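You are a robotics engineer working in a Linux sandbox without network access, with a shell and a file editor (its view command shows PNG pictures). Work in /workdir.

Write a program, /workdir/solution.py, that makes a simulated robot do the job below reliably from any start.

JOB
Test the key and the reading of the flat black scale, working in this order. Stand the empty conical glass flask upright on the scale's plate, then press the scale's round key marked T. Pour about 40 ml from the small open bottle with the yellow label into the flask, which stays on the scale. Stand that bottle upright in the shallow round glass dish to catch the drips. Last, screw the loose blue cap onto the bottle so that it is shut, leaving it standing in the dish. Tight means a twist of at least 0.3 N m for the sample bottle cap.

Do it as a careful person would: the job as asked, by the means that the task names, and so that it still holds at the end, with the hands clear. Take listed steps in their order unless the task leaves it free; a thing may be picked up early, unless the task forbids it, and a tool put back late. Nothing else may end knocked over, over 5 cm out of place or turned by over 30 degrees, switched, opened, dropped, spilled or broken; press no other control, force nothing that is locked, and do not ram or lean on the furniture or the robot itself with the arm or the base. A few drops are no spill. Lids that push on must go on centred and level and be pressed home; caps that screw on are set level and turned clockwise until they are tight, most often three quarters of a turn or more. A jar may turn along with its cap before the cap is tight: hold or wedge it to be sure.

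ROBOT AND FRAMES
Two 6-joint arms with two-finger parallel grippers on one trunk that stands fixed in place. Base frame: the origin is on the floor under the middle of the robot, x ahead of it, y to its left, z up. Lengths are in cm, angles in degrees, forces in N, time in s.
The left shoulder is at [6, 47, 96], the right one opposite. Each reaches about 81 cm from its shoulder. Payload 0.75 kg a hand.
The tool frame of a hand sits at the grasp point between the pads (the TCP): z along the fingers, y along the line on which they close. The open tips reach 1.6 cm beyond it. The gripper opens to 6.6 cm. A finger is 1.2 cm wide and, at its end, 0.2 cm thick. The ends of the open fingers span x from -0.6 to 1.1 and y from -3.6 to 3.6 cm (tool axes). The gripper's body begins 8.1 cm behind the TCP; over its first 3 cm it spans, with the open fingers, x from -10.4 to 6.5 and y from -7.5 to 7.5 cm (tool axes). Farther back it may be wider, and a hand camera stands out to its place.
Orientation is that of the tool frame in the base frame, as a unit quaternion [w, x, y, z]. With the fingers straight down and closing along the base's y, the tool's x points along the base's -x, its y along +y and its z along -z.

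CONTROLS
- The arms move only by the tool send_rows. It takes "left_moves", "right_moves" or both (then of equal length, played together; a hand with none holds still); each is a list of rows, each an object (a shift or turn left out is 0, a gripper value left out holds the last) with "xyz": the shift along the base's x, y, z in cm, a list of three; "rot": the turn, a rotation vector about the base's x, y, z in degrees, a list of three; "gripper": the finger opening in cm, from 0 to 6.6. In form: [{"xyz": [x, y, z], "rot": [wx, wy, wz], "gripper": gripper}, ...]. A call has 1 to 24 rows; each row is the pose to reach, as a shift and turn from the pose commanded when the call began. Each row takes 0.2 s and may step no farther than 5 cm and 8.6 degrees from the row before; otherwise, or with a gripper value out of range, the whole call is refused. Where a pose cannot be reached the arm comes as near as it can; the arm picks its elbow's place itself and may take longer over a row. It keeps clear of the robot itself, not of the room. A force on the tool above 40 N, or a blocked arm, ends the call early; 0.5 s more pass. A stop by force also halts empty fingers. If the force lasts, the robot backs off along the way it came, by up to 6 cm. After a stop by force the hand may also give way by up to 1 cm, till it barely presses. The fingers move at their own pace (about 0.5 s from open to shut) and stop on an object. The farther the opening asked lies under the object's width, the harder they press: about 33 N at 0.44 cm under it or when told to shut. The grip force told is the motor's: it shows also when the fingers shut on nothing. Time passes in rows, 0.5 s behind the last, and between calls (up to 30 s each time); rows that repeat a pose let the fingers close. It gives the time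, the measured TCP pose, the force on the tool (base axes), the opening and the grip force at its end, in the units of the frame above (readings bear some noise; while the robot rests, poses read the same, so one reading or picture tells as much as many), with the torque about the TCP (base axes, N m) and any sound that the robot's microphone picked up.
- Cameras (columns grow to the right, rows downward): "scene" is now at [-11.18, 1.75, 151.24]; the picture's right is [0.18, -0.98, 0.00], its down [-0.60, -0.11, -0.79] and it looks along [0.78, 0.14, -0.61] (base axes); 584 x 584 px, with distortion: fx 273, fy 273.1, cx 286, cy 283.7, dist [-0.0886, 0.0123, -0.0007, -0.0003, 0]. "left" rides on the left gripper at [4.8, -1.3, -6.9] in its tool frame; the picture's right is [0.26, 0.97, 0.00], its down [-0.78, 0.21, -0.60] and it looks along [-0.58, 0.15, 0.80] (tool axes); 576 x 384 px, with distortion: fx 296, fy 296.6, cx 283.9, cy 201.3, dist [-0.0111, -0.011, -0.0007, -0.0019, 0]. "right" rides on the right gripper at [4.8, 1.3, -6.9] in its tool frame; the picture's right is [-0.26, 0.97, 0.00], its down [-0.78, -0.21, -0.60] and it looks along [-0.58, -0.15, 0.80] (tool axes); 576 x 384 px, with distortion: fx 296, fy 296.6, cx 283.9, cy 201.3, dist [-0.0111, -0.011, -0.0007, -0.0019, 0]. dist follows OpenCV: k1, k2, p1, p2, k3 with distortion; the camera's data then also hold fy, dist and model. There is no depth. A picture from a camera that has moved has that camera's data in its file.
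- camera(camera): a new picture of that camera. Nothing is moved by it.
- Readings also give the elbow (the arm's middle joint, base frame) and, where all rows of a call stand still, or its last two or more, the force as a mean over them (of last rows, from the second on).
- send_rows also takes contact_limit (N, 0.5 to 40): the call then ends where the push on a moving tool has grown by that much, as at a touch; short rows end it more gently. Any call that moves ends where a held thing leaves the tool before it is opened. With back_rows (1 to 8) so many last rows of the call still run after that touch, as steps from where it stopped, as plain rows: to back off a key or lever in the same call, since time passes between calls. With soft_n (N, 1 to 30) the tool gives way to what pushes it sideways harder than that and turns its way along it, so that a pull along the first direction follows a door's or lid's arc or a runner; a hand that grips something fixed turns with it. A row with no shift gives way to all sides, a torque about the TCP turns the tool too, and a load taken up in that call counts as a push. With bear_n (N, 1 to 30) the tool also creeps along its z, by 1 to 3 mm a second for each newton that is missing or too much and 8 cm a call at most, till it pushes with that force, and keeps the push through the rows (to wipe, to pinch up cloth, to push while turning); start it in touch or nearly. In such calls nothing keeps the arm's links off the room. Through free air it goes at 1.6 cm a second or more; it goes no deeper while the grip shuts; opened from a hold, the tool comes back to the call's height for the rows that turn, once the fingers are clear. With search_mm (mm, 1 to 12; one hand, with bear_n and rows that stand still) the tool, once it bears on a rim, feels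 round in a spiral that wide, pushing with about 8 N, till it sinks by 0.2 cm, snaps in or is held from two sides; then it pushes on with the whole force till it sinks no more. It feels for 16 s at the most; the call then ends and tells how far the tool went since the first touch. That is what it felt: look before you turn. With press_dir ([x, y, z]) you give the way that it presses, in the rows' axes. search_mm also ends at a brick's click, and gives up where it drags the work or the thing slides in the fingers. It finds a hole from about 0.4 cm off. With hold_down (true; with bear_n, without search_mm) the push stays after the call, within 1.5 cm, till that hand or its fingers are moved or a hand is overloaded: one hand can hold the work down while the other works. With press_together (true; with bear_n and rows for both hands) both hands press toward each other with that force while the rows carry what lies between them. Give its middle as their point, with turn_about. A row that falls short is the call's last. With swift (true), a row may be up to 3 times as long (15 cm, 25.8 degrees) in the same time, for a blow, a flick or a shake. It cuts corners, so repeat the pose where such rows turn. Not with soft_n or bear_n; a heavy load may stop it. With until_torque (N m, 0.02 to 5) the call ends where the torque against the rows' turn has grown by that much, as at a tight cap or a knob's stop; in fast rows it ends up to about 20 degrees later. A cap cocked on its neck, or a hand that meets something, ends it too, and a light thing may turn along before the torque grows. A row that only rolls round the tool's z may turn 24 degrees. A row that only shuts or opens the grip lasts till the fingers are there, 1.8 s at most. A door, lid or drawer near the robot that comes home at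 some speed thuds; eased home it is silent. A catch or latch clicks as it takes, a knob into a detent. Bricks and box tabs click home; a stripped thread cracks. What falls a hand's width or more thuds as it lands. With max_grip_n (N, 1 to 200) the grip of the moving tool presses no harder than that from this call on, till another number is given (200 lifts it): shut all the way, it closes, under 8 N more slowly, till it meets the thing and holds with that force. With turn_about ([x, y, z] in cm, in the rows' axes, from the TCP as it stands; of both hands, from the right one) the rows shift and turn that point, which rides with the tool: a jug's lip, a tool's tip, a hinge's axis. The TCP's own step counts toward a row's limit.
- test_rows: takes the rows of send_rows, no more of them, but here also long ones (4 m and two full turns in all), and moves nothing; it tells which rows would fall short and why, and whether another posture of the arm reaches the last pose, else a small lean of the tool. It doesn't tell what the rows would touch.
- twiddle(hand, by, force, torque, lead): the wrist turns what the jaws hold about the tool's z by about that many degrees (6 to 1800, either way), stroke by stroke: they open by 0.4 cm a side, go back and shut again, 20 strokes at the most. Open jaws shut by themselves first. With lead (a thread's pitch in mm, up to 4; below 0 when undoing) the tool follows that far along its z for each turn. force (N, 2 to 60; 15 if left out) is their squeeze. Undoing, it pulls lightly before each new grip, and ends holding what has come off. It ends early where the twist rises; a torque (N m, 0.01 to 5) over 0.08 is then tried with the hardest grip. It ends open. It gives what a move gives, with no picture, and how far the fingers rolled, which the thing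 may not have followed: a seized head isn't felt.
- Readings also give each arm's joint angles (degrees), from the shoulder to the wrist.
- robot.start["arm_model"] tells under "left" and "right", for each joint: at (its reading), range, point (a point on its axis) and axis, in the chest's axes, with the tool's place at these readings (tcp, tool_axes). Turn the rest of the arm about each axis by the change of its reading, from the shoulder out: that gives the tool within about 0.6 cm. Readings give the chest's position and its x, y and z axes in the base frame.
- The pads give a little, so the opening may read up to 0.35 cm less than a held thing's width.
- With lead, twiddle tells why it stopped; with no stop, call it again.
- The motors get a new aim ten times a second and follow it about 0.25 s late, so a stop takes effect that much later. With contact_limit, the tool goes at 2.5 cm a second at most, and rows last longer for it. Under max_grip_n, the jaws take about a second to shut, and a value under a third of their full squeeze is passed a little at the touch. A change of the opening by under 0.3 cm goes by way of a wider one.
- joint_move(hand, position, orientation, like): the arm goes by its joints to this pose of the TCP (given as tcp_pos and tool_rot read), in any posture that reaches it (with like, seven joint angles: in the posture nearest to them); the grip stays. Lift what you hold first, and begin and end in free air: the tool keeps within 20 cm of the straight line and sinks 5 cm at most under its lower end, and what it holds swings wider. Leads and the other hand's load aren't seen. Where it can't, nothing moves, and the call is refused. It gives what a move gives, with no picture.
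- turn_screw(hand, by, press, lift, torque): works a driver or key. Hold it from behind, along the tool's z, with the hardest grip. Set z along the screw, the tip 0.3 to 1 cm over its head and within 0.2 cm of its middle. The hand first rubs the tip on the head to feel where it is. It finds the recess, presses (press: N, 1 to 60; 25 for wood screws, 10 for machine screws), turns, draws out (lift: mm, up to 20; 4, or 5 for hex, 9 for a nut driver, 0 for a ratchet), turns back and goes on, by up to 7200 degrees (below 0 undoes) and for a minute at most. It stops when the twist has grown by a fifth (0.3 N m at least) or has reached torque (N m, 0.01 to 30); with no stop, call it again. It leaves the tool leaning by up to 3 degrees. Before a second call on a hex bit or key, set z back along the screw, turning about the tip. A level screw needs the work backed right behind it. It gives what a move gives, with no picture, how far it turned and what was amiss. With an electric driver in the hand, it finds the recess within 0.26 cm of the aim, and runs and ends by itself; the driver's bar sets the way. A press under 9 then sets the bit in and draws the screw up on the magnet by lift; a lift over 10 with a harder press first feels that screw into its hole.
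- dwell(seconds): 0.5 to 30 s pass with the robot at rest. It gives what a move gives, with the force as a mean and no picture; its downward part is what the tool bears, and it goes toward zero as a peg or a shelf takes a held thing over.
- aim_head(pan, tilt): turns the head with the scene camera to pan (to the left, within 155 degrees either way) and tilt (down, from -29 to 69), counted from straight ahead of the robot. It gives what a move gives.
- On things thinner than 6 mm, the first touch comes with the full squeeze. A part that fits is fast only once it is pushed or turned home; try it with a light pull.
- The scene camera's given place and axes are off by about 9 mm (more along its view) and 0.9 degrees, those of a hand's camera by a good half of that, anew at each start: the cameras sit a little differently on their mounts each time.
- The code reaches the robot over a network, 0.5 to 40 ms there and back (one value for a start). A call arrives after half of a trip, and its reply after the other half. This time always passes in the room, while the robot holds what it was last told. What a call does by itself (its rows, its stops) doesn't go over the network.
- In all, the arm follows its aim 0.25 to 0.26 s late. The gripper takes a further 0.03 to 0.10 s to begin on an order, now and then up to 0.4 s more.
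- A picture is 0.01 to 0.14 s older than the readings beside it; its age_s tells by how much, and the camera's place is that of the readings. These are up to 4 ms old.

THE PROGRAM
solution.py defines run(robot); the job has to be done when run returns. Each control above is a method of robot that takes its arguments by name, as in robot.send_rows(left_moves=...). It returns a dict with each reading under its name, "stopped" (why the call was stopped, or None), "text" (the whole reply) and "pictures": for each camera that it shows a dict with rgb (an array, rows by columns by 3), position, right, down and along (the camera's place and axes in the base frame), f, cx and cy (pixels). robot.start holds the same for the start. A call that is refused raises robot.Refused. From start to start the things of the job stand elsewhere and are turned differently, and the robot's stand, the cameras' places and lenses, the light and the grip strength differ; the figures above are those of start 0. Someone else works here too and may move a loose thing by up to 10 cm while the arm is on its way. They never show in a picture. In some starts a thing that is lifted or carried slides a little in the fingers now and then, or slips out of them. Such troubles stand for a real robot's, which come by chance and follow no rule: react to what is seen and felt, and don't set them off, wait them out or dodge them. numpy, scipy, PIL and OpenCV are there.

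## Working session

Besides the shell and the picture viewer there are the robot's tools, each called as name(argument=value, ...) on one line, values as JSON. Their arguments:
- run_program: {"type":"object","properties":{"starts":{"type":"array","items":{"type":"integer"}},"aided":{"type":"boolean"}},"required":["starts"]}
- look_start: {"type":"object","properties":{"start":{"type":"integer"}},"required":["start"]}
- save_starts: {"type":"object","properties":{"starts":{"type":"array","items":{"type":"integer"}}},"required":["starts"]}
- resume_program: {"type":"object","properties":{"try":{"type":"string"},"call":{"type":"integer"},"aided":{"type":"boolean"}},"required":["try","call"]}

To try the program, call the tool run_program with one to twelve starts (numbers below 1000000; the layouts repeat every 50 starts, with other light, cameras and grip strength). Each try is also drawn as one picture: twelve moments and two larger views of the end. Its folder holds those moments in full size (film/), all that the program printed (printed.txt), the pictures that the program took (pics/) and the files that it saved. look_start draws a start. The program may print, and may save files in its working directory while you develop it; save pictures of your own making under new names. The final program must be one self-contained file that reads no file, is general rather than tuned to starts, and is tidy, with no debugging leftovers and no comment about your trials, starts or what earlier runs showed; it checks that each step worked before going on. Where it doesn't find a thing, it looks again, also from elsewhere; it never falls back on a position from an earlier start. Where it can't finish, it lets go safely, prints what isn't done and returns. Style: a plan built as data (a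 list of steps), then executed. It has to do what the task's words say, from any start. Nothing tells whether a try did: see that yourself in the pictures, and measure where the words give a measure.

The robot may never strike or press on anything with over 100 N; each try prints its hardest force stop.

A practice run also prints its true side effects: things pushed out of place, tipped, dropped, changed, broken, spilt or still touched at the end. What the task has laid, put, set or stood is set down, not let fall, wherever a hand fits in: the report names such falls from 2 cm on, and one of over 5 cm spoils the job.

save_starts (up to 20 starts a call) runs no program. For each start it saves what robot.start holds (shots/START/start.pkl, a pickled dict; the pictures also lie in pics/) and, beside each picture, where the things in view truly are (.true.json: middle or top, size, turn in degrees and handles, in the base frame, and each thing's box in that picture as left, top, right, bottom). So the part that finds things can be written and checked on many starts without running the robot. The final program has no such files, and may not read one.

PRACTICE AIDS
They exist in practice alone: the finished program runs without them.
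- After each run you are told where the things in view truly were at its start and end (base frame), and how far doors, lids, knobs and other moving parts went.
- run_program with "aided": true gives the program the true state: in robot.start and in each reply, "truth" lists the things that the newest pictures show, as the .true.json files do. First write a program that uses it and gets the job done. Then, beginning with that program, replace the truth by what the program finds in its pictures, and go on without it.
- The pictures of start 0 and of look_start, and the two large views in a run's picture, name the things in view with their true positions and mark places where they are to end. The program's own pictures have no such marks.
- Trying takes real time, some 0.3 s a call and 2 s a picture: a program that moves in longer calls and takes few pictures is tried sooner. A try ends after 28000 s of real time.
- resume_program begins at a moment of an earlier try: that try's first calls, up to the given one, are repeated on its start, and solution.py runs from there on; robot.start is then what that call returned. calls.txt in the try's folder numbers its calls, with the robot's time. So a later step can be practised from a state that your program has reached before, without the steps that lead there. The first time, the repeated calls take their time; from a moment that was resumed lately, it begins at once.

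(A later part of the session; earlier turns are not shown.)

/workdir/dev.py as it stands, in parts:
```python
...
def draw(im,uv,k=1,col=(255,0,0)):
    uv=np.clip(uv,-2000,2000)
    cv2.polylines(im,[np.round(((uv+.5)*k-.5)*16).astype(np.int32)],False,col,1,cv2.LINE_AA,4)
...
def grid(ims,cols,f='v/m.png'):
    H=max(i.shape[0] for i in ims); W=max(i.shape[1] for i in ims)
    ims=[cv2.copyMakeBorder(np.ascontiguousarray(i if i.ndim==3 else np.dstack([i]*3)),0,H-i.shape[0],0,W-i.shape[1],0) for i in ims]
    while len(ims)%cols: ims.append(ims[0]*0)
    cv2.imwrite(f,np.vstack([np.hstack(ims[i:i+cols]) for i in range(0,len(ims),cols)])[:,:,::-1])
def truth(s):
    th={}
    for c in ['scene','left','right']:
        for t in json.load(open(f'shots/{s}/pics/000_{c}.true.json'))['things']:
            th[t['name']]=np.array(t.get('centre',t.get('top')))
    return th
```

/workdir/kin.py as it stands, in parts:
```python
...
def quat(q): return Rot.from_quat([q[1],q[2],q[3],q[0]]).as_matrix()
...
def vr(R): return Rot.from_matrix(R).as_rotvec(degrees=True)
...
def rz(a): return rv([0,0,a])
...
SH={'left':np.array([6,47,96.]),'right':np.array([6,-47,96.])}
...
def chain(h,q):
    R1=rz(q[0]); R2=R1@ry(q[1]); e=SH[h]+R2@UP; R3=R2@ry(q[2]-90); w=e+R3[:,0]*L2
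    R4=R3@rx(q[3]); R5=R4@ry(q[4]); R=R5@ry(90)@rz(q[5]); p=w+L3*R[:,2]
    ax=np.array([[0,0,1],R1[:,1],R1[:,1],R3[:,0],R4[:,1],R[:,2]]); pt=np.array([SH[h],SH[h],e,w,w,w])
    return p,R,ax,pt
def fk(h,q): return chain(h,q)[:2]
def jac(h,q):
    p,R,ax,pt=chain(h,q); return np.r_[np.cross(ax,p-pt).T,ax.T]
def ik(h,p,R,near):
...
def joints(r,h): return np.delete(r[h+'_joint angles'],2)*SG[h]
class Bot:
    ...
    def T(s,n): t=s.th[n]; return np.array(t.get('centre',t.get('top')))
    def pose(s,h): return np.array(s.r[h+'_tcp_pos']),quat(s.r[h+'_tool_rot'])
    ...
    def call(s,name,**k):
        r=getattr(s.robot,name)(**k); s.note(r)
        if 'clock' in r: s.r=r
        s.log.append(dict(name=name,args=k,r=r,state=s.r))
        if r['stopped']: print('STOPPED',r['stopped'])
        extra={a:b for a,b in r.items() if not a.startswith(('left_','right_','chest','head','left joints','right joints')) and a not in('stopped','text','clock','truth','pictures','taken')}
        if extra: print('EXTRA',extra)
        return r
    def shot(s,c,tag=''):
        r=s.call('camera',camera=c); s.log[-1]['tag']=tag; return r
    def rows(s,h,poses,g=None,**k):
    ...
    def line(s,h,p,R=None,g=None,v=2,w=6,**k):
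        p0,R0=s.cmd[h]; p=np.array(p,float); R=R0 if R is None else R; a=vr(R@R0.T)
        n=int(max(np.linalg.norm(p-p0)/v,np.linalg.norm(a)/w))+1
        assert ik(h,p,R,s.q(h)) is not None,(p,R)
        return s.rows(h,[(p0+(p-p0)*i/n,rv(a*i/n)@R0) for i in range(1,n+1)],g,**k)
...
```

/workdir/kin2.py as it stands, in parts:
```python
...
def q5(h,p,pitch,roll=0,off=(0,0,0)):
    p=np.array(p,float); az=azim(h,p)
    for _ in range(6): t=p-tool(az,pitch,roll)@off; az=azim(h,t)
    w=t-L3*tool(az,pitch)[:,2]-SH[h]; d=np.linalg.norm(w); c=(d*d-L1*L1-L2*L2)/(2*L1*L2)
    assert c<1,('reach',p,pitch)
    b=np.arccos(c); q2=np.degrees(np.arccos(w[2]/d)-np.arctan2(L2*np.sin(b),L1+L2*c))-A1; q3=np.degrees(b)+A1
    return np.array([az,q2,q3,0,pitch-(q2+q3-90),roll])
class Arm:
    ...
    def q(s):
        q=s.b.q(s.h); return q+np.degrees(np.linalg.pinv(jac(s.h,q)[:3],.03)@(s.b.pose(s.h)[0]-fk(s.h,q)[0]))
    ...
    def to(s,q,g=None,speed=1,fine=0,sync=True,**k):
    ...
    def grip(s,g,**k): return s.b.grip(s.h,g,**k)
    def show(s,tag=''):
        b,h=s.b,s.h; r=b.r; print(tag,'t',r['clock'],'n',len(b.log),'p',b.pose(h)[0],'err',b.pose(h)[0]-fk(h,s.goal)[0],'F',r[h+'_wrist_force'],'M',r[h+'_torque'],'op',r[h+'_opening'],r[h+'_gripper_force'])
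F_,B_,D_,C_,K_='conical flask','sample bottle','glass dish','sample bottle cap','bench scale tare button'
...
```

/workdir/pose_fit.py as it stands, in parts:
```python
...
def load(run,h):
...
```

resume_program(try="runs/014_start4", call=245, aided=true)

```text
start 4: the program ran to its end; ended at 321 s after 23 calls; force stops 2, the hardest at 40 N; side effects: spilled 8 ml or g; sample bottle is still touched; sample bottle/cap is still touched; something was spilt; picture: runs/015_start4/film.png
truly, at the start (base frame, cm): conical flask middle [45.4, 29.2, 97.2], turned 124.0 degrees; bench scale pan top [50.8, 0.0, 91.8], turned -90.0 degrees; bench scale tare button middle [40.4, -5.5, 91.9], slid to -0.0 (shut 0.0, open 0.2); sample bottle middle [49.9, -22.6, 94.7], turned 54.0 degrees; glass dish middle [36.7, -20.3, 90.7], turned 16.0 degrees; hood light switch middle [50.9, 45.0, 130.0], turned to 14.0 degrees (shut -14.0, open 14.0); fan switch middle [50.9, 45.0, 137.0], turned to 14.0 degrees (shut -14.0, open 14.0); memory module middle [68.8, -45.9, 93.3], turned -116.0 degrees
truly, at the end (base frame, cm): conical flask middle [50.7, -0.2, 99.0], turned 102.0 degrees; bench scale pan top [50.8, 0.0, 91.8], turned -90.0 degrees; bench scale tare button middle [40.4, -5.5, 91.9], slid to -0.0 (shut 0.0, open 0.2); sample bottle middle [37.7, -18.9, 95.1], turned -134.0 degrees; glass dish middle [37.5, -19.5, 90.7], turned 9.0 degrees; sample bottle cap middle [37.7, -18.9, 99.1], turned 71.0 degrees; bench scale middle [49.0, 0.0, 90.9], turned -90.0 degrees; memory module middle [66.2, -14.5, 90.5], turned -85.0 degrees; intake tray middle [69.5, -15.0, 91.6], turned -86.0 degrees; memory module middle [69.6, -15.2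, 90.5], turned -87.0 degrees; laptop memory module middle [73.3, -18.5, 90.5], turned -84.0 degrees; laptop memory module middle [72.8, -10.5, 90.5], turned -86.0 degrees; memory module middle [67.9, -42.8, 91.9], turned -116.0 degrees; hood light switch middle [50.9, 45.0, 130.0], turned to 14.0 degrees (shut -14.0, open 14.0); memory module middle [68.5, -44.0, 91.9], turned -116.0 degrees; waste bottle cap middle [71.5, 21.5, 106.4], turned -90.0 degrees
truly, parts that move: bench scale tare button slides from 0 (shut) to 2 (open) mm: -0 at the start, -0 to -0 on the way, -0 at the end; hood light switch turns from -14 (shut) to 14 (open) degrees: 14 at the start, 14 to 14 on the way, 14 at the end; fan switch turns from -14 (shut) to 14 (open) degrees: 14 at the start, 14 to 14 on the way, 14 at the end
back [ 37.07 -19.82  99.81] q6 -1.9 Fz -3.7 Mz -0.04 6.59 | cap 99.2 149.0 bot -109.0 0 rel 258.0 dish [37.3, -19.7] 11.0
grip [ 37.09 -19.81  99.82] q6 -2.2 Fz 0.9 Mz -0.02 4.99 | cap 99.2 149.0 bot -109.0 0 rel 258.0 dish [37.3, -19.7] 11.0
free [ 37.09 -19.84  99.81] q6 5.1 Fz 3.2 Mz 0.11 4.99 | cap 99.2 141.0 bot -116.0 0 rel 257.0 dish [37.3, -19.7] 11.0
free [ 37.1  -19.84  99.81] q6 13.3 Fz -0.3 Mz 0.09 4.99 | cap 99.2 133.0 bot -124.0 0 rel 257.0 dish [37.3, -19.7] 11.0
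10 [ 37.31 -19.78  99.76] q6 25.1 Fz 23.8 Mz 0.12 4.99 | cap 99.2 121.0 bot -126.0 0 rel 247.0 dish [37.3, -19.7] 10.0
10 [ 37.37 -19.81  99.71] q6 37.2 Fz 23.6 Mz 0.14 4.99 | cap 99.1 109.0 bot -127.0 0 rel 236.0 dish [37.3, -19.7] 10.0
20 [ 37.44 -19.8   99.67] q6 49.2 Fz 28.5 Mz 0.12 4.99 | cap 99.1 96.0 bot -129.0 0 rel 225.0 dish [37.3, -19.7] 10.0
20 [ 37.45 -19.82  99.64] q6 61.3 Fz 26.0 Mz 0.09 4.99 | cap 99.1 85.0 bot -130.0 0 rel 215.0 dish [37.4, -19.6] 10.0
STOPPED stopped in row 6 (right hand): the force on the tool passed its limit at 40 N (the readings are from after the stop); the commanded pose is now the measured one
EXTRA {'stops so far': '1, the hardest at 40 N', 'stopped in row 6 (right hand)': 'the force on the tool passed its limit at 40 N (the readings are from after the stop); the commanded pose is now the measured one'}
30 [ 37.5  -19.75  99.63] q6 61.4 Fz 0.8 Mz 0.02 4.99 | cap 99.1 84.0 bot -130.0 0 rel 214.0 dish [37.4, -19.6] 10.0
EXTRA {'stops so far': '1, the hardest at 40 N'}
30 [ 37.98 -19.41  98.84] q6 73.3 Fz 35.4 Mz 0.12 4.99 | cap 99.1 73.0 bot -134.0 1 rel 207.0 dish [37.4, -19.5] 9.0
STOPPED stopped in row 11 (right hand): the force on the tool passed its limit at 40 N (the readings are from after the stop); the commanded pose is now the measured one
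EXTRA {'stops so far': '2, the hardest at 40 N', 'stopped in row 11 (right hand)': 'the force on the tool passed its limit at 40 N (the readings are from after the stop); the commanded pose is now the measured one'}
30 [ 38.11 -19.42  98.06] q6 74.0 Fz 1.7 Mz -0.07 4.8 | cap 99.1 71.0 bot -134.0 0 rel 205.0 dish [37.5, -19.5] 9.0
```

```bash
cd /workdir && cat > e10.py <<'EOF'
def main(b):
    h='right'
    def rep(t):
        b.shot('right'); r=b.r; c=b.th[C_]; o=b.th[B_]; d=b.th[D_]
        print(t,b.pose(h)[0][2],b.q(h)[5],'F',r[h+'_wrist_force'][2],'M',r[h+'_torque'][2],'|',c['centre'][2],c['yaw'],'bot',o['yaw'],o['tilt'],'rel',(c['yaw']-o['yaw'])%360,'d',d['yaw'])
    p,R=b.cmd[h]; b.line(h,p+[.1,.1,.5],R@rz(-220))
    b.grip(h,0,max_grip_n=200); rep('grip')
    for n in [18]*14:
        p,R=b.cmd[h]; b.rows(h,[(p,R)]*4+[(p,R@rz(a)) for a in range(2,17,2)],bear_n=n,hold_down=True); rep(n)
EOF
cat kin.py kin2.py e10.py > solution.py
```

```text
(no output)
```

resume_program(try="runs/014_start4", call=245, aided=true)

```text
start 4: the program ran to its end; ended at 308 s after 31 calls; force stops 0; side effects: spilled 8 ml or g; sample bottle/cap is still touched; something was spilt; picture: runs/016_start4/film.png
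truly, at the start (base frame, cm): conical flask middle [45.4, 29.2, 97.2], turned 124.0 degrees; bench scale pan top [50.8, 0.0, 91.8], turned -90.0 degrees; bench scale tare button middle [40.4, -5.5, 91.9], slid to -0.0 (shut 0.0, open 0.2); sample bottle middle [49.9, -22.6, 94.7], turned 54.0 degrees; glass dish middle [36.7, -20.3, 90.7], turned 16.0 degrees; hood light switch middle [50.9, 45.0, 130.0], turned to 14.0 degrees (shut -14.0, open 14.0); fan switch middle [50.9, 45.0, 137.0], turned to 14.0 degrees (shut -14.0, open 14.0); memory module middle [68.8, -45.9, 93.3], turned -116.0 degrees
truly, at the end (base frame, cm): conical flask middle [50.7, -0.2, 99.0], turned 102.0 degrees; bench scale pan top [50.8, 0.0, 91.8], turned -90.0 degrees; bench scale tare button middle [40.4, -5.5, 91.9], slid to -0.0 (shut 0.0, open 0.2); sample bottle middle [37.6, -20.4, 95.0], turned -111.0 degrees; glass dish middle [37.6, -19.9, 90.7], turned 10.0 degrees; sample bottle cap middle [37.6, -20.4, 99.2], turned 146.0 degrees; bench scale middle [49.0, 0.0, 90.9], turned -90.0 degrees; memory module middle [66.2, -14.5, 90.5], turned -85.0 degrees; intake tray middle [69.5, -15.0, 91.6], turned -86.0 degrees; memory module middle [69.6, -15.2, 90.5], turned -87.0 degrees; laptop memory module middle [73.3, -18.5, 90.5], turned -84.0 degrees; laptop memory module middle [72.8, -10.5, 90.5], turned -86.0 degrees; memory module middle [67.9, -42.8, 91.9], turned -116.0 degrees; hood light switch middle [50.9, 45.0, 130.0], turned to 14.0 degrees (shut -14.0, open 14.0); memory module middle [68.5, -44.0, 91.9], turned -116.0 degrees; waste bottle cap middle [71.5, 21.5, 106.4], turned -90.0 degrees
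truly, parts that move: bench scale tare button slides from 0 (shut) to 2 (open) mm: -0 at the start, -0 to -0 on the way, -0 at the end; hood light switch turns from -14 (shut) to 14 (open) degrees: 14 at the start, 14 to 14 on the way, 14 at the end; fan switch turns from -14 (shut) to 14 (open) degrees: 14 at the start, 14 to 14 on the way, 14 at the end
m can': 'row 5 (row 5: joint 6 at its end (1 is at the shoulder); short by 0.0 cm and 2.0 degrees)'}
18 99.52 175.2 F 19.4 M 0.09 | 99.2 148.0 bot -109.0 0 rel 257.0 d 11.0
EXTRA {'right hand out of reach, approached as far as the arm can': 'row 5 (row 5: joint 6 at its end (1 is at the shoulder); short by 0.0 cm and 2.0 degrees)'}
18 99.51 175.2 F 23.9 M 0.09 | 99.2 148.0 bot -109.0 0 rel 257.0 d 11.0
EXTRA {'right hand out of reach, approached as far as the arm can': 'row 5 (row 5: joint 6 at its end (1 is at the shoulder); short by 0.0 cm and 2.0 degrees)'}
18 99.51 175.2 F 25.3 M 0.01 | 99.2 148.0 bot -109.0 0 rel 257.0 d 10.0
EXTRA {'right hand out of reach, approached as far as the arm can': 'row 5 (row 5: joint 6 at its end (1 is at the shoulder); short by 0.0 cm and 2.0 degrees)'}
18 99.5 175.4 F 22.0 M 0.04 | 99.2 147.0 bot -110.0 0 rel 257.0 d 10.0
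EXTRA {'right hand out of reach, approached as far as the arm can': 'row 5 (row 5: joint 6 at its end (1 is at the shoulder); short by 0.0 cm and 2.0 degrees)'}
18 99.51 175.4 F 24.3 M 0.09 | 99.2 147.0 bot -110.0 0 rel 257.0 d 10.0
EXTRA {'right hand out of reach, approached as far as the arm can': 'row 5 (row 5: joint 6 at its end (1 is at the shoulder); short by 0.0 cm and 2.0 degrees)'}
18 99.51 175.3 F 25.0 M 0.08 | 99.2 147.0 bot -110.0 1 rel 257.0 d 10.0
EXTRA {'right hand out of reach, approached as far as the arm can': 'row 5 (row 5: joint 6 at its end (1 is at the shoulder); short by 0.0 cm and 2.0 degrees)'}
18 99.48 175.2 F 26.8 M 0.02 | 99.2 147.0 bot -110.0 1 rel 257.0 d 10.0
EXTRA {'right hand out of reach, approached as far as the arm can': 'row 5 (row 5: joint 6 at its end (1 is at the shoulder); short by 0.0 cm and 2.0 degrees)'}
18 99.48 175.2 F 25.5 M 0.05 | 99.2 147.0 bot -110.0 1 rel 257.0 d 10.0
EXTRA {'right hand out of reach, approached as far as the arm can': 'row 5 (row 5: joint 6 at its end (1 is at the shoulder); short by 0.0 cm and 2.0 degrees)'}
18 99.5 175.3 F 27.0 M 0.02 | 99.2 147.0 bot -110.0 1 rel 257.0 d 10.0
EXTRA {'right hand out of reach, approached as far as the arm can': 'row 5 (row 5: joint 6 at its end (1 is at the shoulder); short by 0.0 cm and 2.0 degrees)'}
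18 99.51 175.3 F 29.9 M 0.02 | 99.2 147.0 bot -110.0 1 rel 257.0 d 10.0
EXTRA {'right hand out of reach, approached as far as the arm can': 'row 5 (row 5: joint 6 at its end (1 is at the shoulder); short by 0.0 cm and 2.0 degrees)'}
18 99.5 175.4 F 25.6 M 0.02 | 99.2 146.0 bot -111.0 1 rel 257.0 d 10.0
```

```bash
cd /workdir && sed -i 's/b.line(h,p+\[.1,.1,.5\],R@rz(-220))/b.line(h,p+[.1,.1,.5],R@rz(-110)); b.line(h,p+[.1,.1,.5],R@rz(-220))/' e10.py && cat kin.py kin2.py e10.py > solution.py
```

```text
(no output)
```

resume_program(try="runs/014_start4", call=245, aided=true)

```text
start 4: the program ran to its end; ended at 334 s after 32 calls; force stops 0; side effects: spilled 8 ml or g; sample bottle/cap is still touched; something was spilt; picture: runs/017_start4/film.png
truly, at the start (base frame, cm): conical flask middle [45.4, 29.2, 97.2], turned 124.0 degrees; bench scale pan top [50.8, 0.0, 91.8], turned -90.0 degrees; bench scale tare button middle [40.4, -5.5, 91.9], slid to -0.0 (shut 0.0, open 0.2); sample bottle middle [49.9, -22.6, 94.7], turned 54.0 degrees; glass dish middle [36.7, -20.3, 90.7], turned 16.0 degrees; hood light switch middle [50.9, 45.0, 130.0], turned to 14.0 degrees (shut -14.0, open 14.0); fan switch middle [50.9, 45.0, 137.0], turned to 14.0 degrees (shut -14.0, open 14.0); memory module middle [68.8, -45.9, 93.3], turned -116.0 degrees
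truly, at the end (base frame, cm): conical flask middle [50.7, -0.2, 99.0], turned 102.0 degrees; bench scale pan top [50.8, 0.0, 91.8], turned -90.0 degrees; bench scale tare button middle [40.4, -5.5, 91.9], slid to -0.0 (shut 0.0, open 0.2); sample bottle middle [37.5, -19.2, 95.0], turned -126.0 degrees; glass dish middle [37.4, -19.5, 90.7], turned 8.0 degrees; sample bottle cap middle [37.5, -19.2, 98.9], turned -76.0 degrees; bench scale middle [49.0, 0.0, 90.9], turned -90.0 degrees; memory module middle [66.2, -14.5, 90.5], turned -85.0 degrees; intake tray middle [69.5, -15.0, 91.6], turned -86.0 degrees; memory module middle [69.6, -15.2, 90.5], turned -87.0 degrees; laptop memory module middle [73.3, -18.5, 90.5], turned -84.0 degrees; laptop memory module middle [72.8, -10.5, 90.5], turned -86.0 degrees; memory module middle [67.9, -42.8, 91.9], turned -116.0 degrees; hood light switch middle [50.9, 45.0, 130.0], turned to 14.0 degrees (shut -14.0, open 14.0); waste bottle cap middle [71.5, 21.5, 106.4], turned -90.0 degrees; memory module middle [68.5, -44.0, 91.9], turned -116.0 degrees
truly, parts that move: bench scale tare button slides from 0 (shut) to 2 (open) mm: -0 at the start, -0 to -0 on the way, -0 at the end; hood light switch turns from -14 (shut) to 14 (open) degrees: 14 at the start, 14 to 14 on the way, 14 at the end; fan switch turns from -14 (shut) to 14 (open) degrees: 14 at the start, 14 to 14 on the way, 14 at the end
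grip 99.85 -71.9 F 3.5 M 0.03 | 99.2 148.0 bot -109.0 0 rel 257.0 d 11.0
18 99.71 -56.7 F 19.7 M 0.12 | 99.1 133.0 bot -109.0 0 rel 242.0 d 11.0
18 99.69 -40.7 F 26.4 M 0.15 | 99.1 116.0 bot -110.0 0 rel 226.0 d 10.0
18 99.66 -24.9 F 25.0 M 0.11 | 99.1 100.0 bot -110.0 0 rel 210.0 d 10.0
18 99.62 -8.7 F 24.0 M 0.12 | 99.1 84.0 bot -111.0 0 rel 195.0 d 10.0
18 99.58 7.0 F 24.5 M 0.12 | 99.1 68.0 bot -111.0 0 rel 179.0 d 10.0
18 99.54 22.7 F 22.8 M 0.12 | 99.1 52.0 bot -112.0 0 rel 164.0 d 10.0
18 99.49 38.7 F 25.7 M 0.18 | 99.0 36.0 bot -112.0 0 rel 148.0 d 10.0
18 99.42 55.2 F 29.0 M 0.14 | 99.0 20.0 bot -112.0 0 rel 132.0 d 9.0
18 99.37 71.0 F 29.1 M 0.09 | 99.0 4.0 bot -113.0 0 rel 117.0 d 9.0
18 99.34 87.1 F 20.5 M 0.12 | 99.0 -12.0 bot -113.0 0 rel 101.0 d 9.0
18 99.28 103.0 F 30.5 M 0.11 | 99.0 -28.0 bot -114.0 0 rel 86.0 d 9.0
18 99.25 119.1 F 18.0 M 0.09 | 99.0 -45.0 bot -114.0 0 rel 69.0 d 9.0
18 99.23 134.8 F 25.5 M 0.19 | 98.9 -60.0 bot -115.0 0 rel 55.0 d 9.0
18 99.18 150.7 F 24.7 M 0.27 | 98.9 -76.0 bot -126.0 0 rel 50.0 d 8.0
```

```bash
cd /workdir
cat > t1.py <<'EOF'
from dev import *
for s in range(40):
    try: t=truth(s)
    except Exception as e: print(s,'-'); continue
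    P=t['bench scale pan'][:2]; D=t['glass dish'][:2]; B=t['sample bottle'][:2]; L=np.array([6,47]); R=np.array([6,-47])
    n=np.linalg.norm; u=(D-L)/n(D-L); cl=abs(u[0]*(P-L)[1]-u[1]*(P-L)[0])
    print(s,P,'D',(D-P).round(),'B',(B-P).round(),'L %.0f R %.0f clear %.0f'%(n(D-L),n(D-R),cl),' corner L %.0f R %.0f'%(n(P+[-17,-12]-L),n(P+[-17,-12]-R)))
EOF
python3 t1.py
```

```text
0 [55.8  5. ] D [-17. -20.] B [ -6. -28.] L 70 R 46 clear 25  corner L 63 R 52
1 [ 50.8 -10. ] D [-15. -17.] B [  1. -24.] L 79 R 36 clear 20  corner L 74 R 37
2 [55.8  5. ] D [-19. -20.] B [ -0. -22.] L 70 R 44 clear 26  corner L 63 R 52
3 [45.8  5. ] D [-17. -30.] B [  5. -29.] L 76 R 31 clear 25  corner L 59 R 46
4 [50.8  0. ] D [-14. -20.] B [ -1. -23.] L 74 R 41 clear 21  corner L 65 R 45
5 [50.8 10. ] D [-10. -18.] B [  5. -23.] L 65 R 52 clear 18  corner L 56 R 53
6 [50.8 10. ] D [-14. -31.] B [ -2. -21.] L 75 R 40 clear 26  corner L 56 R 53
7 [50.8  5. ] D [-18. -15.] B [  3. -22.] L 63 R 45 clear 23  corner L 61 R 49
8 [45.8  0. ] D [-15. -16.] B [  2. -26.] L 68 R 40 clear 20  corner L 63 R 42
9 [50.8  0. ] D [-14. -25.] B [  3. -19.] L 79 R 38 clear 23  corner L 65 R 45
10 [45.8  5. ] D [-16. -19.] B [  5. -24.] L 66 R 40 clear 22  corner L 59 R 46
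11 [50.8  5. ] D [-19. -24.] B [  0. -15.] L 71 R 38 clear 26  corner L 61 R 49
12 [60.8  0. ] D [-14. -28.] B [  2. -30.] L 85 R 45 clear 26  corner L 70 R 52
13 [50.8  0. ] D [ -6. -26.] B [ -1. -17.] L 83 R 44 clear 18  corner L 65 R 45
14 [50.8  0. ] D [-14. -18.] B [ -3. -22.] L 72 R 42 clear 21  corner L 65 R 45
15 [60.8  0. ] D [-13. -23.] B [ -4. -29.] L 81 R 48 clear 23  corner L 70 R 52
16 [55.8 -5. ] D [ -9. -23.] B [ -0. -28.] L 86 R 45 clear 19  corner L 72 R 44
17 [45.8 10. ] D [-17. -29.] B [ -1. -24.] L 70 R 36 clear 25  corner L 54 R 50
18 [45.8  5. ] D [-17. -15.] B [  5. -23.] L 61 R 43 clear 22  corner L 59 R 46
19 [55.8 -5. ] D [-10. -30.] B [  3. -15.] L 91 R 41 clear 22  corner L 72 R 44
20 [55.8  5. ] D [-12. -20.] B [  4. -26.] L 72 R 50 clear 21  corner L 63 R 52
21 [45.8 -5. ] D [-17. -24.] B [  5. -15.] L 79 R 30 clear 23  corner L 68 R 38
22 [55.8  5. ] D [-12. -30.] B [  4. -26.] L 82 R 43 clear 25  corner L 63 R 52
23 [45.8  5. ] D [-19. -20.] B [  0. -29.] L 65 R 39 clear 24  corner L 59 R 46
24 [45.8  5. ] D [-12. -32.] B [  2. -15.] L 80 R 34 clear 22  corner L 59 R 46
25 [45.8 -5. ] D [-13. -18.] B [  0. -19.] L 75 R 36 clear 19  corner L 68 R 38
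26 [45.8 10. ] D [-10. -15.] B [  2. -24.] L 60 R 51 clear 16  corner L 54 R 50
27 [55.8  5. ] D [ -1. -26.] B [ -9. -15.] L 84 R 55 clear 16  corner L 63 R 52
28 [45.8  5. ] D [-20. -22.] B [  4. -14.] L 67 R 36 clear 25  corner L 59 R 46
29 [50.8  5. ] D [-12. -32.] B [ -7. -16.] L 81 R 38 clear 24  corner L 61 R 49
30 [45.8 -5. ] D [-10. -22.] B [  2. -13.] L 80 R 36 clear 17  corner L 68 R 38
31 [55.8  5. ] D [-19. -29.] B [  0. -24.] L 78 R 39 clear 29  corner L 63 R 52
32 [55.8  5. ] D [-17. -19.] B [  0. -29.] L 70 R 46 clear 24  corner L 63 R 52
33 [45.8 10. ] D [ -8. -24.] B [-11. -14.] L 69 R 46 clear 18  corner L 54 R 50
34 [50.8  0. ] D [ -8. -32.] B [ -8. -16.] L 87 R 40 clear 20  corner L 65 R 45
35 [ 50.8 -10. ] D [ -9. -26.] B [  4. -25.] L 90 R 38 clear 18  corner L 74 R 37
36 [55.8  5. ] D [-10. -20.] B [  5. -22.] L 74 R 51 clear 19  corner L 63 R 52
37 [65.8  5. ] D [-14. -25.] B [  2. -23.] L 81 R 54 clear 25  corner L 69 R 59
38 [50.8  0. ] D [-20. -27.] B [ -5. -20.] L 78 R 32 clear 27  corner L 65 R 45
39 [50.8  5. ] D [ -2. -28.] B [  2. -14.] L 82 R 49 clear 17  corner L 61 R 49
```

```bash
cd /workdir && cat > t2.py <<'EOF'
from dev import *
import kin
exec(open('kin.py').read()); exec(open('kin2.py').read())
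im=np.full((900,1500,3),255,np.uint8)
for ri,(run,h) in enumerate([('011_start4','right'),('011_start4','left'),('011_start0','right'),('005_start3','right'),('005_start12','right')]):
    L=pickle.load(open(f'runs/{run}/log.pkl','rb')); D=[]
    for e in L:
        if 'cmd' in e and e['cmd'][0]==h:
            r=e['r']
            if r['stopped'] or any('reach' in k for k in r): break
            q=joints(r,h); p=np.array(r[h+'_tcp_pos']); R=quat(r[h+'_tool_rot'])
            a=ik(h,*e['cmd'][1],q)
            if a is None or abs(q[4])<15: continue
            J=jac(h,q); J[:3]/=100; tau=J.T@np.r_[r[h+'_wrist_force'],r[h+'_torque']]
            _,_,ax,pt=chain(h,q); u=rz(q[0])[:,0]
            D.append(np.r_[q-a,tau,(pt[2]-pt[1])@u,(pt[3]-pt[2])@u,(p-pt[3])@u,r[h+'_gripper_force']>5 and r[h+'_opening']>1])
    D=np.array(D); print(run,h,len(D))
    for j in range(6):
        A=np.c_[D[:,6+j],np.ones(len(D))]
        if j==1: A=np.c_[A,D[:,12:15]]
        if j==2: A=np.c_[A,D[:,13:15]]
        if j==4: A=np.c_[A,D[:,14:15]]
        c=np.linalg.lstsq(A,D[:,j],rcond=None)[0]; print('  j',j+1,np.round(c,4).tolist(),'sd',D[:,j].std().round(3),'->',(D[:,j]-A@c).std().round(3),'tau',np.percentile(D[:,6+j],[3,97]))
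        sx=[60,60,60,300,300,900][j]; sy=[200,70,70,200,200,200][j]
        for d in D: cv2.circle(im,(int(250+500*(j%3)+d[6+j]*sx*(.6 if j in(1,) else 1)),int(250+450*(j//3)-d[j]*sy)),3,[(255,0,0),(0,160,0),(0,0,255),(0,0,0),(200,0,200)][ri],-1)
grid([im],1)
EOF
python3 t2.py
```

```text
011_start4 right 28
  j 1 [-0.0068, 0.0686] sd 0.158 -> 0.158 tau [-0.81  0.66]
  j 2 [0.2818, -1.8606, 0.0393, 0.0449, 0.0927] sd 1.111 -> 0.517 tau [-4.85  5.29]
  j 3 [0.11, 0.7115, -0.0121, -0.0034] sd 0.416 -> 0.215 tau [-4.51  4.93]
  j 4 [0.8537, -0.0739] sd 0.633 -> 0.627 tau [-0.16  0.24]
  j 5 [-0.0517, 0.1571, -0.0228] sd 0.4 -> 0.384 tau [-2.5   2.78]
  j 6 [0.6449, 0.2302] sd 0.53 -> 0.528 tau [-0.11  0.09]
011_start4 left 14
  j 1 [0.0287, -0.0947] sd 0.131 -> 0.13 tau [-0.49  0.91]
  j 2 [0.2597, 12.715, 0.0505, -0.4234, 0.0059] sd 1.172 -> 0.667 tau [-5.82  5.44]
  j 3 [0.1003, 4.4389, -0.1407, 0.0323] sd 0.487 -> 0.205 tau [-6.58  6.18]
  j 4 [-0.5053, 0.6703] sd 0.488 -> 0.483 tau [-0.1   0.36]
  j 5 [0.0301, 0.1615, -0.0211] sd 0.294 -> 0.274 tau [-3.05  3.29]
  j 6 [2.3091, -0.7159] sd 0.484 -> 0.468 tau [-0.11  0.06]
011_start0 right 19
  j 1 [0.0793, 0.0188] sd 0.09 -> 0.082 tau [-0.67  0.78]
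  j 2 [0.194, 2.0744, -0.0389, 0.003, -0.051] sd 0.931 -> 0.584 tau [-4.37  5.52]
  j 3 [0.0872, 0.6454, -0.0109, 0.0043] sd 0.501 -> 0.286 tau [-5.27  7.38]
  j 4 [1.0262, 0.1253] sd 0.456 -> 0.445 tau [-0.1   0.23]
  j 5 [-0.0231, -0.1341, 0.0123] sd 0.319 -> 0.31 tau [-3.19  5.08]
  j 6 [2.0664, -0.0735] sd 0.433 -> 0.419 tau [-0.07  0.11]
005_start3 right 13
  j 1 [0.1966, -0.0391] sd 0.167 -> 0.127 tau [-0.57  1.21]
  j 2 [-0.6452, 30.6316, -0.123, -0.9471, 0.0061] sd 1.028 -> 0.741 tau [-1.6  2.9]
  j 3 [0.0875, -8.8744, 0.3334, -0.0755] sd 0.555 -> 0.257 tau [-6.26  6.41]
  j 4 [0.5048, -0.2299] sd 0.47 -> 0.462 tau [-0.35  0.2 ]
  j 5 [-0.0431, -0.2128, 0.0731] sd 0.627 -> 0.433 tau [-4.82  4.54]
  j 6 [0.5423, 0.1328] sd 0.475 -> 0.474 tau [-0.09  0.09]
005_start12 right 14
  j 1 [0.1409, -0.0055] sd 0.194 -> 0.161 tau [-1.08  1.49]
  j 2 [-0.031, -31.224, 0.2515, 0.9666, -0.0159] sd 1.051 -> 0.805 tau [-2.58  5.36]
  j 3 [0.0768, -21.5134, 0.7922, -0.1372] sd 0.717 -> 0.524 tau [-7.25  7.32]
  j 4 [3.9048, 0.4232] sd 0.831 -> 0.733 tau [-0.3   0.06]
  j 5 [0.0074, 0.1353, 0.0381] sd 0.591 -> 0.546 tau [-5.93  6.17]
  j 6 [-0.8279, -0.1199] sd 0.802 -> 0.802 tau [-0.06  0.06]
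```

View /workdir/v/m.png

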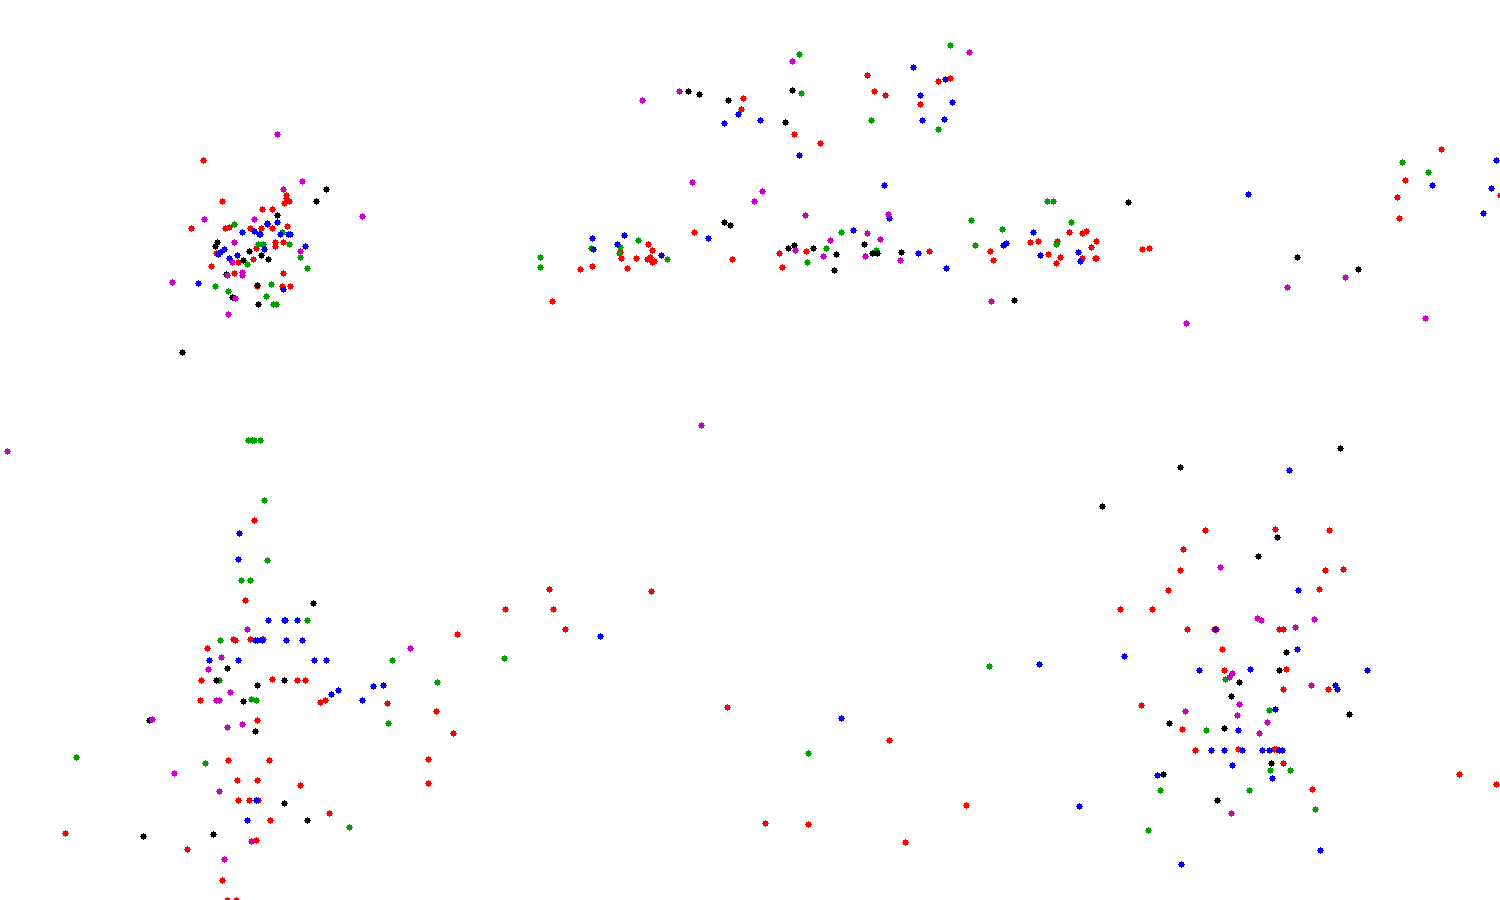

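```bash
cd /workdir && python3 - <<'EOF'
s=open('t2.py').read()
s=s.replace("_,_,ax,pt=chain(h,q); u=rz(q[0])[:,0]","_,_,ax,pt=chain(h,q); u=rz(q[0])[:,0]; tau=np.r_[np.cross(ax[:3],pt[3]-pt[:3])@r[h+'_wrist_force']/100,ax[3:]@r[h+'_torque']]")
s=s.replace("    for j in range(6):","    if ri==0: print(D[:,[1,2,4,7,8,10,12,13,14]])\n    for j in (1,2,4):")
exec(s)
EOF
```

```text
011_start4 right 28
[[-0.02  0.81  0.01 -2.45  1.63  0.21  9.67 29.43  6.94]
 [-0.12 -0.12  0.55 -2.48 -2.13  0.4  14.65 28.66  9.93]
 [-0.11 -0.11  0.45 -2.12 -1.9   0.37 15.4  27.93  9.92]
 [-0.12 -0.11  0.45 -2.75 -2.34  0.38 15.49 27.84  9.98]
 [-0.23 -0.19  0.35 -3.75 -2.61  0.46 15.54 27.78 10.01]
 [ 2.07  1.44 -0.71  4.21  2.66 -0.33 14.61 28.61 10.  ]
 [ 2.21  0.44 -0.04  3.85  2.57 -0.34  9.77 29.43  6.78]
 [ 2.   -0.01 -0.    3.18 -1.93  0.37  7.47 29.86  6.94]
 [-0.06  0.77 -0.37 -1.54  1.81 -0.32  7.57 29.85  6.77]
 [ 1.53 -0.13  0.54  2.29 -2.24  0.43  3.11 22.26 17.83]
 [-0.27  0.12 -0.02 -2.19 -2.01  0.41  3.26 22.05 17.85]
 [ 0.25  1.   -0.53 -2.25  1.87  0.39 12.11 20.31 17.77]
 [ 2.41  0.46 -0.32  3.45  2.65 -0.33 12.11 20.57 17.79]
 [ 2.5   0.01 -0.62  3.06 -1.98  0.41 11.91 20.54 17.88]
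 [ 2.27  0.03 -0.62  3.4  -1.73  0.05 11.72 20.65 17.85]
 [ 2.17  0.13 -0.42  0.89 -2.46 -0.1  11.67 20.65 17.86]
 [ 2.45  0.76 -0.03  4.26  3.13 -0.35  2.31 29.83 17.76]
 [ 1.65 -0.06  0.26  3.05 -1.55  0.21 -7.13 29.9  17.83]
 [-0.16  0.04  0.33 -1.69 -1.66  0.38  1.3  21.51 17.85]
 [-0.13  0.76 -0.2  -0.97  2.   -0.37  1.46 21.4  17.79]
 [-0.17  0.23 -0.06 -1.65 -1.75  0.42  1.67 20.34 17.86]
 [-0.01  0.13 -0.17 -1.74 -1.57  0.44  2.68 19.44 17.82]
 [ 0.08  0.26 -0.3  -1.75 -1.65  0.42  3.16 18.92 17.84]
 [-0.04  0.11 -0.43 -2.1  -2.16  0.4   3.53 18.59 17.89]
 [-0.28 -0.02 -0.75 -2.83 -2.44  0.48  3.85 18.3  18.01]
 [-0.74 -0.15 -0.67 -3.19 -2.    0.03  4.06 18.1  18.05]
 [-0.14  0.25 -0.57 -1.45 -1.61 -0.02  4.38 17.68 17.91]
 [-0.24  0.84 -0.42 -1.6   2.27 -0.34  4.9  29.95 -0.01]]
  j 2 [0.3941, -0.1772, 0.0433, 0.0076, 0.0315] sd 1.111 -> 0.24 tau [-3.3   4.22]
  j 3 [0.1885, 0.9908, -0.0188, -0.0106] sd 0.416 -> 0.188 tau [-2.49  2.75]
  j 5 [0.5526, 0.1315, -0.0257] sd 0.4 -> 0.352 tau [-0.35  0.46]
011_start4 left 14
  j 2 [0.4006, -1.2835, 0.0291, 0.0586, -0.0036] sd 1.172 -> 0.112 tau [-3.04  4.69]
  j 3 [0.1705, 1.2411, -0.0315, 0.0288] sd 0.487 -> 0.239 tau [-3.77  3.29]
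  j 5 [0.0807, 0.2721, -0.0304] sd 0.294 -> 0.279 tau [-0.34  0.46]
011_start0 right 19
  j 2 [0.3573, 1.3142, 0.0219, -0.0187, -0.013] sd 0.931 -> 0.276 tau [-2.99  4.16]
  j 3 [0.1802, 0.6737, -0.0102, 0.0014] sd 0.501 -> 0.225 tau [-2.7   3.27]
  j 5 [0.291, -0.1758, 0.0137] sd 0.319 -> 0.294 tau [-0.42  0.48]
005_start3 right 13
  j 2 [0.3867, -6.3506, 0.0999, 0.185, 0.0521] sd 1.028 -> 0.156 tau [-2.42  3.61]
  j 3 [0.2874, -5.7529, 0.2205, -0.0572] sd 0.555 -> 0.162 tau [-1.95  2.52]
  j 5 [0.9388, -0.1778, 0.0574] sd 0.627 -> 0.301 tau [-0.41  0.44]
005_start12 right 14
  j 2 [0.3315, -2.731, 0.1203, 0.0426, 0.0313] sd 1.051 -> 0.329 tau [-2.7   4.99]
  j 3 [0.3165, -13.6079, 0.5069, -0.1022] sd 0.717 -> 0.467 tau [-1.79  2.38]
  j 5 [0.917, 0.2411, 0.0193] sd 0.591 -> 0.475 tau [-0.33  0.39]
```

```bash
cd /workdir && cat > e11.py <<'EOF'
def main(b):
    rng=np.random.default_rng(0)
    for h,az in(('right',12),('left',-14)):
        A=Arm(b,h)
        for d,z,pitch in([(32,112,90),(50,112,90),(42,114,27),(66,118,10)] if h=='right' else [(45,118,35),(60,120,35)]):
            a=az if d<55 else az*3
            A.to(q5(h,SH[h]*[1,1,0]+rz(a)@[d,0,z],pitch))
            way=np.ones(6)
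            for i in range(36):
                way=np.where(rng.random(6)<.25,-way,way); dq=way*rng.random(6)**1.5*[.8,1.8,1.2,1,1.2,1]*(1 if i%4 else .2)
                q=b.q(h)
                if abs(q[4])<25: dq[3]=0
                (p0,R0),(p1,R1)=fk(h,q),fk(h,q+dq); row={'xyz':(p1-p0).tolist(),'rot':vr(R1@R0.T).tolist()}
                b.call('send_rows',**{h+'_moves':[row]*(1 if i%2 else 3)}); b.log[-1]['dq']=(h,dq,i)
                if i%6==1: b.call('dwell',seconds=1); b.log[-1]['dq']=(h,dq*0,i)
        A.to(q5(h,SH[h]+[24,0,20],90))
EOF
cat kin.py kin2.py e11.py > solution.py
```

```text
(no output)
```

run_program(starts=[12])

```text
start 12: the program crashed; ended at 44 s after 43 calls; force stops 0; side effects: none; picture: runs/018_start12/film.png
truly, at the start (base frame, cm): conical flask middle [52.8, 19.2, 97.2], turned 51.0 degrees; bench scale pan top [60.8, 0.0, 91.8], turned -90.0 degrees; bench scale tare button middle [50.4, -5.5, 91.9], slid to -0.0 (shut 0.0, open 0.2); sample bottle middle [62.7, -29.6, 94.7], turned 51.0 degrees; glass dish middle [46.8, -27.6, 90.7], turned -65.0 degrees; hood light switch middle [60.9, 45.0, 130.0], turned to 14.0 degrees (shut -14.0, open 14.0); fan switch middle [60.9, 45.0, 137.0], turned to 14.0 degrees (shut -14.0, open 14.0)
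truly, at the end (base frame, cm): conical flask middle [52.8, 19.2, 97.2], turned 51.0 degrees; bench scale pan top [60.8, 0.0, 91.8], turned -90.0 degrees; bench scale tare button middle [50.4, -5.5, 91.9], slid to -0.0 (shut 0.0, open 0.2); sample bottle middle [62.7, -29.6, 94.7], turned 51.0 degrees; glass dish middle [46.8, -27.6, 90.7], turned -65.0 degrees; hood light switch middle [60.9, 45.0, 130.0], turned to 14.0 degrees (shut -14.0, open 14.0); fan switch middle [60.9, 45.0, 137.0], turned to 14.0 degrees (shut -14.0, open 14.0); sample bottle cap middle [42.5, -5.0, 91.2], turned -90.0 degrees; memory module middle [77.9, -42.8, 91.9], turned -116.0 degrees
truly, parts that move: bench scale tare button slides from 0 (shut) to 2 (open) mm: -0 at the start, -0 to -0 on the way, -0 at the end; hood light switch turns from -14 (shut) to 14 (open) degrees: 14 at the start, 14 to 14 on the way, 14 at the end; fan switch turns from -14 (shut) to 14 (open) degrees: 14 at the start, 14 to 14 on the way, 14 at the end
Traceback (most recent call last):
  File "solution.py", line 89, in run
    try: main(b)
         ~~~~^^^
  File "solution.py", line 144, in main
    A.to(q5(h,SH[h]*[1,1,0]+rz(a)@[d,0,z],pitch))
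         ~~^^^^^^^^^^^^^^^^^^^^^^^^^^^^^^^^^^^^^
  File "solution.py", line 98, in q5
    assert c<1,('reach',p,pitch)
           ^^^
AssertionError: ('reach', array([ 54.91, -36.6 , 112.  ]), 90)
```

```bash
cd /workdir && sed -i 's/(50,112,90)/(48,105,90)/' e11.py && cat kin.py kin2.py e11.py > solution.py
```

```text
(no output)
```

run_program(starts=[12], aided=true)

```text
start 12: the program ran to its end; ended at 288 s after 261 calls; force stops 0; side effects: none; picture: runs/019_start12/film.png
truly, at the start (base frame, cm): conical flask middle [52.8, 19.2, 97.2], turned 51.0 degrees; bench scale pan top [60.8, 0.0, 91.8], turned -90.0 degrees; bench scale tare button middle [50.4, -5.5, 91.9], slid to -0.0 (shut 0.0, open 0.2); sample bottle middle [62.7, -29.6, 94.7], turned 51.0 degrees; glass dish middle [46.8, -27.6, 90.7], turned -65.0 degrees; hood light switch middle [60.9, 45.0, 130.0], turned to 14.0 degrees (shut -14.0, open 14.0); fan switch middle [60.9, 45.0, 137.0], turned to 14.0 degrees (shut -14.0, open 14.0)
truly, at the end (base frame, cm): conical flask middle [52.6, 19.0, 97.2], turned 46.0 degrees; bench scale pan top [60.8, 0.0, 91.8], turned -90.0 degrees; bench scale tare button middle [50.4, -5.5, 91.9], slid to -0.0 (shut 0.0, open 0.2); sample bottle middle [62.7, -29.6, 94.7], turned 51.0 degrees; glass dish middle [46.8, -27.6, 90.7], turned -65.0 degrees; bench scale middle [59.0, 0.0, 90.9], turned -90.0 degrees; sample bottle cap middle [42.5, -5.0, 91.2], turned -90.0 degrees; intake tray middle [79.5, -15.0, 91.6], turned -86.0 degrees; memory module middle [79.6, -15.2, 90.5], turned -87.0 degrees; laptop memory module middle [82.8, -10.5, 90.5], turned -86.0 degrees; hood light switch middle [60.9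, 45.0, 130.0], turned to 14.0 degrees (shut -14.0, open 14.0); laptop memory module middle [83.3, -18.5, 90.5], turned -84.0 degrees; fan switch middle [60.9, 45.0, 137.0], turned to 14.0 degrees (shut -14.0, open 14.0); waste bottle cap middle [81.5, 21.5, 106.4], turned -90.0 degrees; waste bottle middle [81.5, 21.5, 98.6], turned -90.0 degrees; short stir bar middle [87.0, 11.0, 90.4], turned -90.0 degrees
truly, parts that move: bench scale tare button slides from 0 (shut) to 2 (open) mm: -0 at the start, -0 to -0 on the way, -0 at the end; hood light switch turns from -14 (shut) to 14 (open) degrees: 14 at the start, 14 to 14 on the way, 14 at the end; fan switch turns from -14 (shut) to 14 (open) degrees: 14 at the start, 14 to 14 on the way, 14 at the end
EXTRA {'right hand out of reach, approached as far as the arm can': 'row 3 (row 3: the arm is stretched; short by 1.2 cm and 4.0 degrees)'}
```

```bash
cd /workdir && cat > t3.py <<'EOF'
from dev import *
exec(open('kin.py').read()); exec(open('kin2.py').read())
L=pickle.load(open('runs/019_start12/log.pkl','rb')); S=[]
for e in L:
    if 'dq' not in e: continue
    h,dq,i=e['dq']; r=e['r']
    if i==0: S.append([])
    q=joints(r,h); q=q+np.degrees(np.linalg.pinv(jac(h,q)[:3],.03)@(r[h+'_tcp_pos']-fk(h,q)[0]))
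    p,_,ax,pt=chain(h,q); F=r.get(h+'_mean force',r[h+'_wrist_force']); tau=np.r_[np.cross(ax[:3],pt[3]-pt[:3])@F/100,ax[3:]@r[h+'_torque']]
    S[-1].append(np.r_[dq,q,tau,p,e['name']=='dwell'])
im=np.full((1000,1560,3),255,np.uint8)
for k,D in enumerate(S):
    D=np.array(D); A=np.cumsum(D[:,:6],0); lag=D[:,6:12]-A; lag-=lag.mean(0); tau=D[:,12:18]; print(D[0,6:12],D[:,20].min(),'creep',np.abs(np.diff(D[:,6:12],axis=0)[D[1:,-1]>0]).mean(0))
    o=[]
    for j in range(6):
        c=np.polyfit(tau[:,j],lag[:,j],1); o.append('%.2f/%.2f[%.2f %.2f]'%(c[0],(lag[:,j]-np.polyval(c,tau[:,j])).std(),*np.percentile(tau[:,j],[5,95])))
        x=10+260*j+np.arange(len(D))*5.8; y0=80+165*k; sy=[150,45,70,100,80,100][j]
        draw(im,np.c_[x,y0-lag[:,j]*sy],col=(0,0,0)); draw(im,np.c_[x,y0-(tau[:,j]-tau[:,j].mean())*sy*[.2,.39,.22,.7,.9,2][j]],col=(255,0,0)); draw(im,np.c_[x[1:],y0-np.diff(D[:,6+j])*40],col=(0,170,255))
    print(*o)
grid([im],1)
EOF
python3 t3.py
```

```text
[ 12.    -6.47  86.03  -0.1  100.4    0.1 ] 108.8300210761737 creep [0.04 0.06 0.09 0.02 0.07 0.  ]
0.46/0.13[-0.50 0.56] 0.36/0.15[-2.08 3.34] 0.16/0.22[-2.05 2.58] 1.24/0.10[-0.14 0.12] 0.51/0.21[-0.38 0.36] 3.48/0.16[-0.06 0.07]
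[ 12.34  29.24  52.29   2.62 101.77  -2.  ] 94.00001762634224 creep [0.04 0.08 0.09 0.07 0.12 0.  ]
0.31/0.08[-0.42 0.61] 0.38/0.24[-2.60 3.37] 0.08/0.37[-1.64 2.04] 1.02/0.13[-0.13 0.12] 0.32/0.29[-0.38 0.34] 0.93/0.18[-0.07 0.06]
[ 11.51 -14.1  116.46  11.1   27.98 -14.3 ] 100.1900046515965 creep [0.04 0.04 0.07 0.08 0.03 0.05]
0.31/0.21[-0.52 0.49] 0.41/0.19[-1.94 2.78] 0.21/0.17[-1.68 2.21] -1.36/0.43[-0.12 0.11] 0.55/0.21[-0.36 0.41] 3.03/0.51[-0.12 0.09]
[ 36.84  33.03  59.43  16.8   27.64 -16.6 ] 101.33999769798147 creep [0.03 0.05 0.07 0.15 0.07 0.08]
0.22/0.10[-0.67 0.86] 0.47/0.20[-2.33 4.67] 0.12/0.62[-1.59 2.41] 0.12/0.36[-0.10 0.11] 0.71/0.33[-0.37 0.39] 0.58/0.28[-0.09 0.10]
[-14.2  -13.4   98.33   0.3   40.62  -0.4 ] 108.40000588582713 creep [0.04 0.03 0.05 0.06 0.05 0.03]
0.20/0.12[-0.38 0.47] 0.39/0.12[-1.81 2.13] 0.14/0.18[-2.17 2.22] -0.19/0.32[-0.10 0.11] 0.42/0.21[-0.44 0.49] 1.78/0.30[-0.08 0.10]
[-41.97  26.84  52.04  -6.12  59.02  -3.7 ] 109.55000262028304 creep [0.03 0.06 0.07 0.04 0.07 0.03]
0.18/0.13[-0.31 0.40] 0.41/0.55[-1.77 3.99] -0.13/1.04[-1.54 2.50] 0.94/0.23[-0.10 0.11] 0.13/0.55[-0.44 0.48] -0.94/0.21[-0.07 0.08]
```

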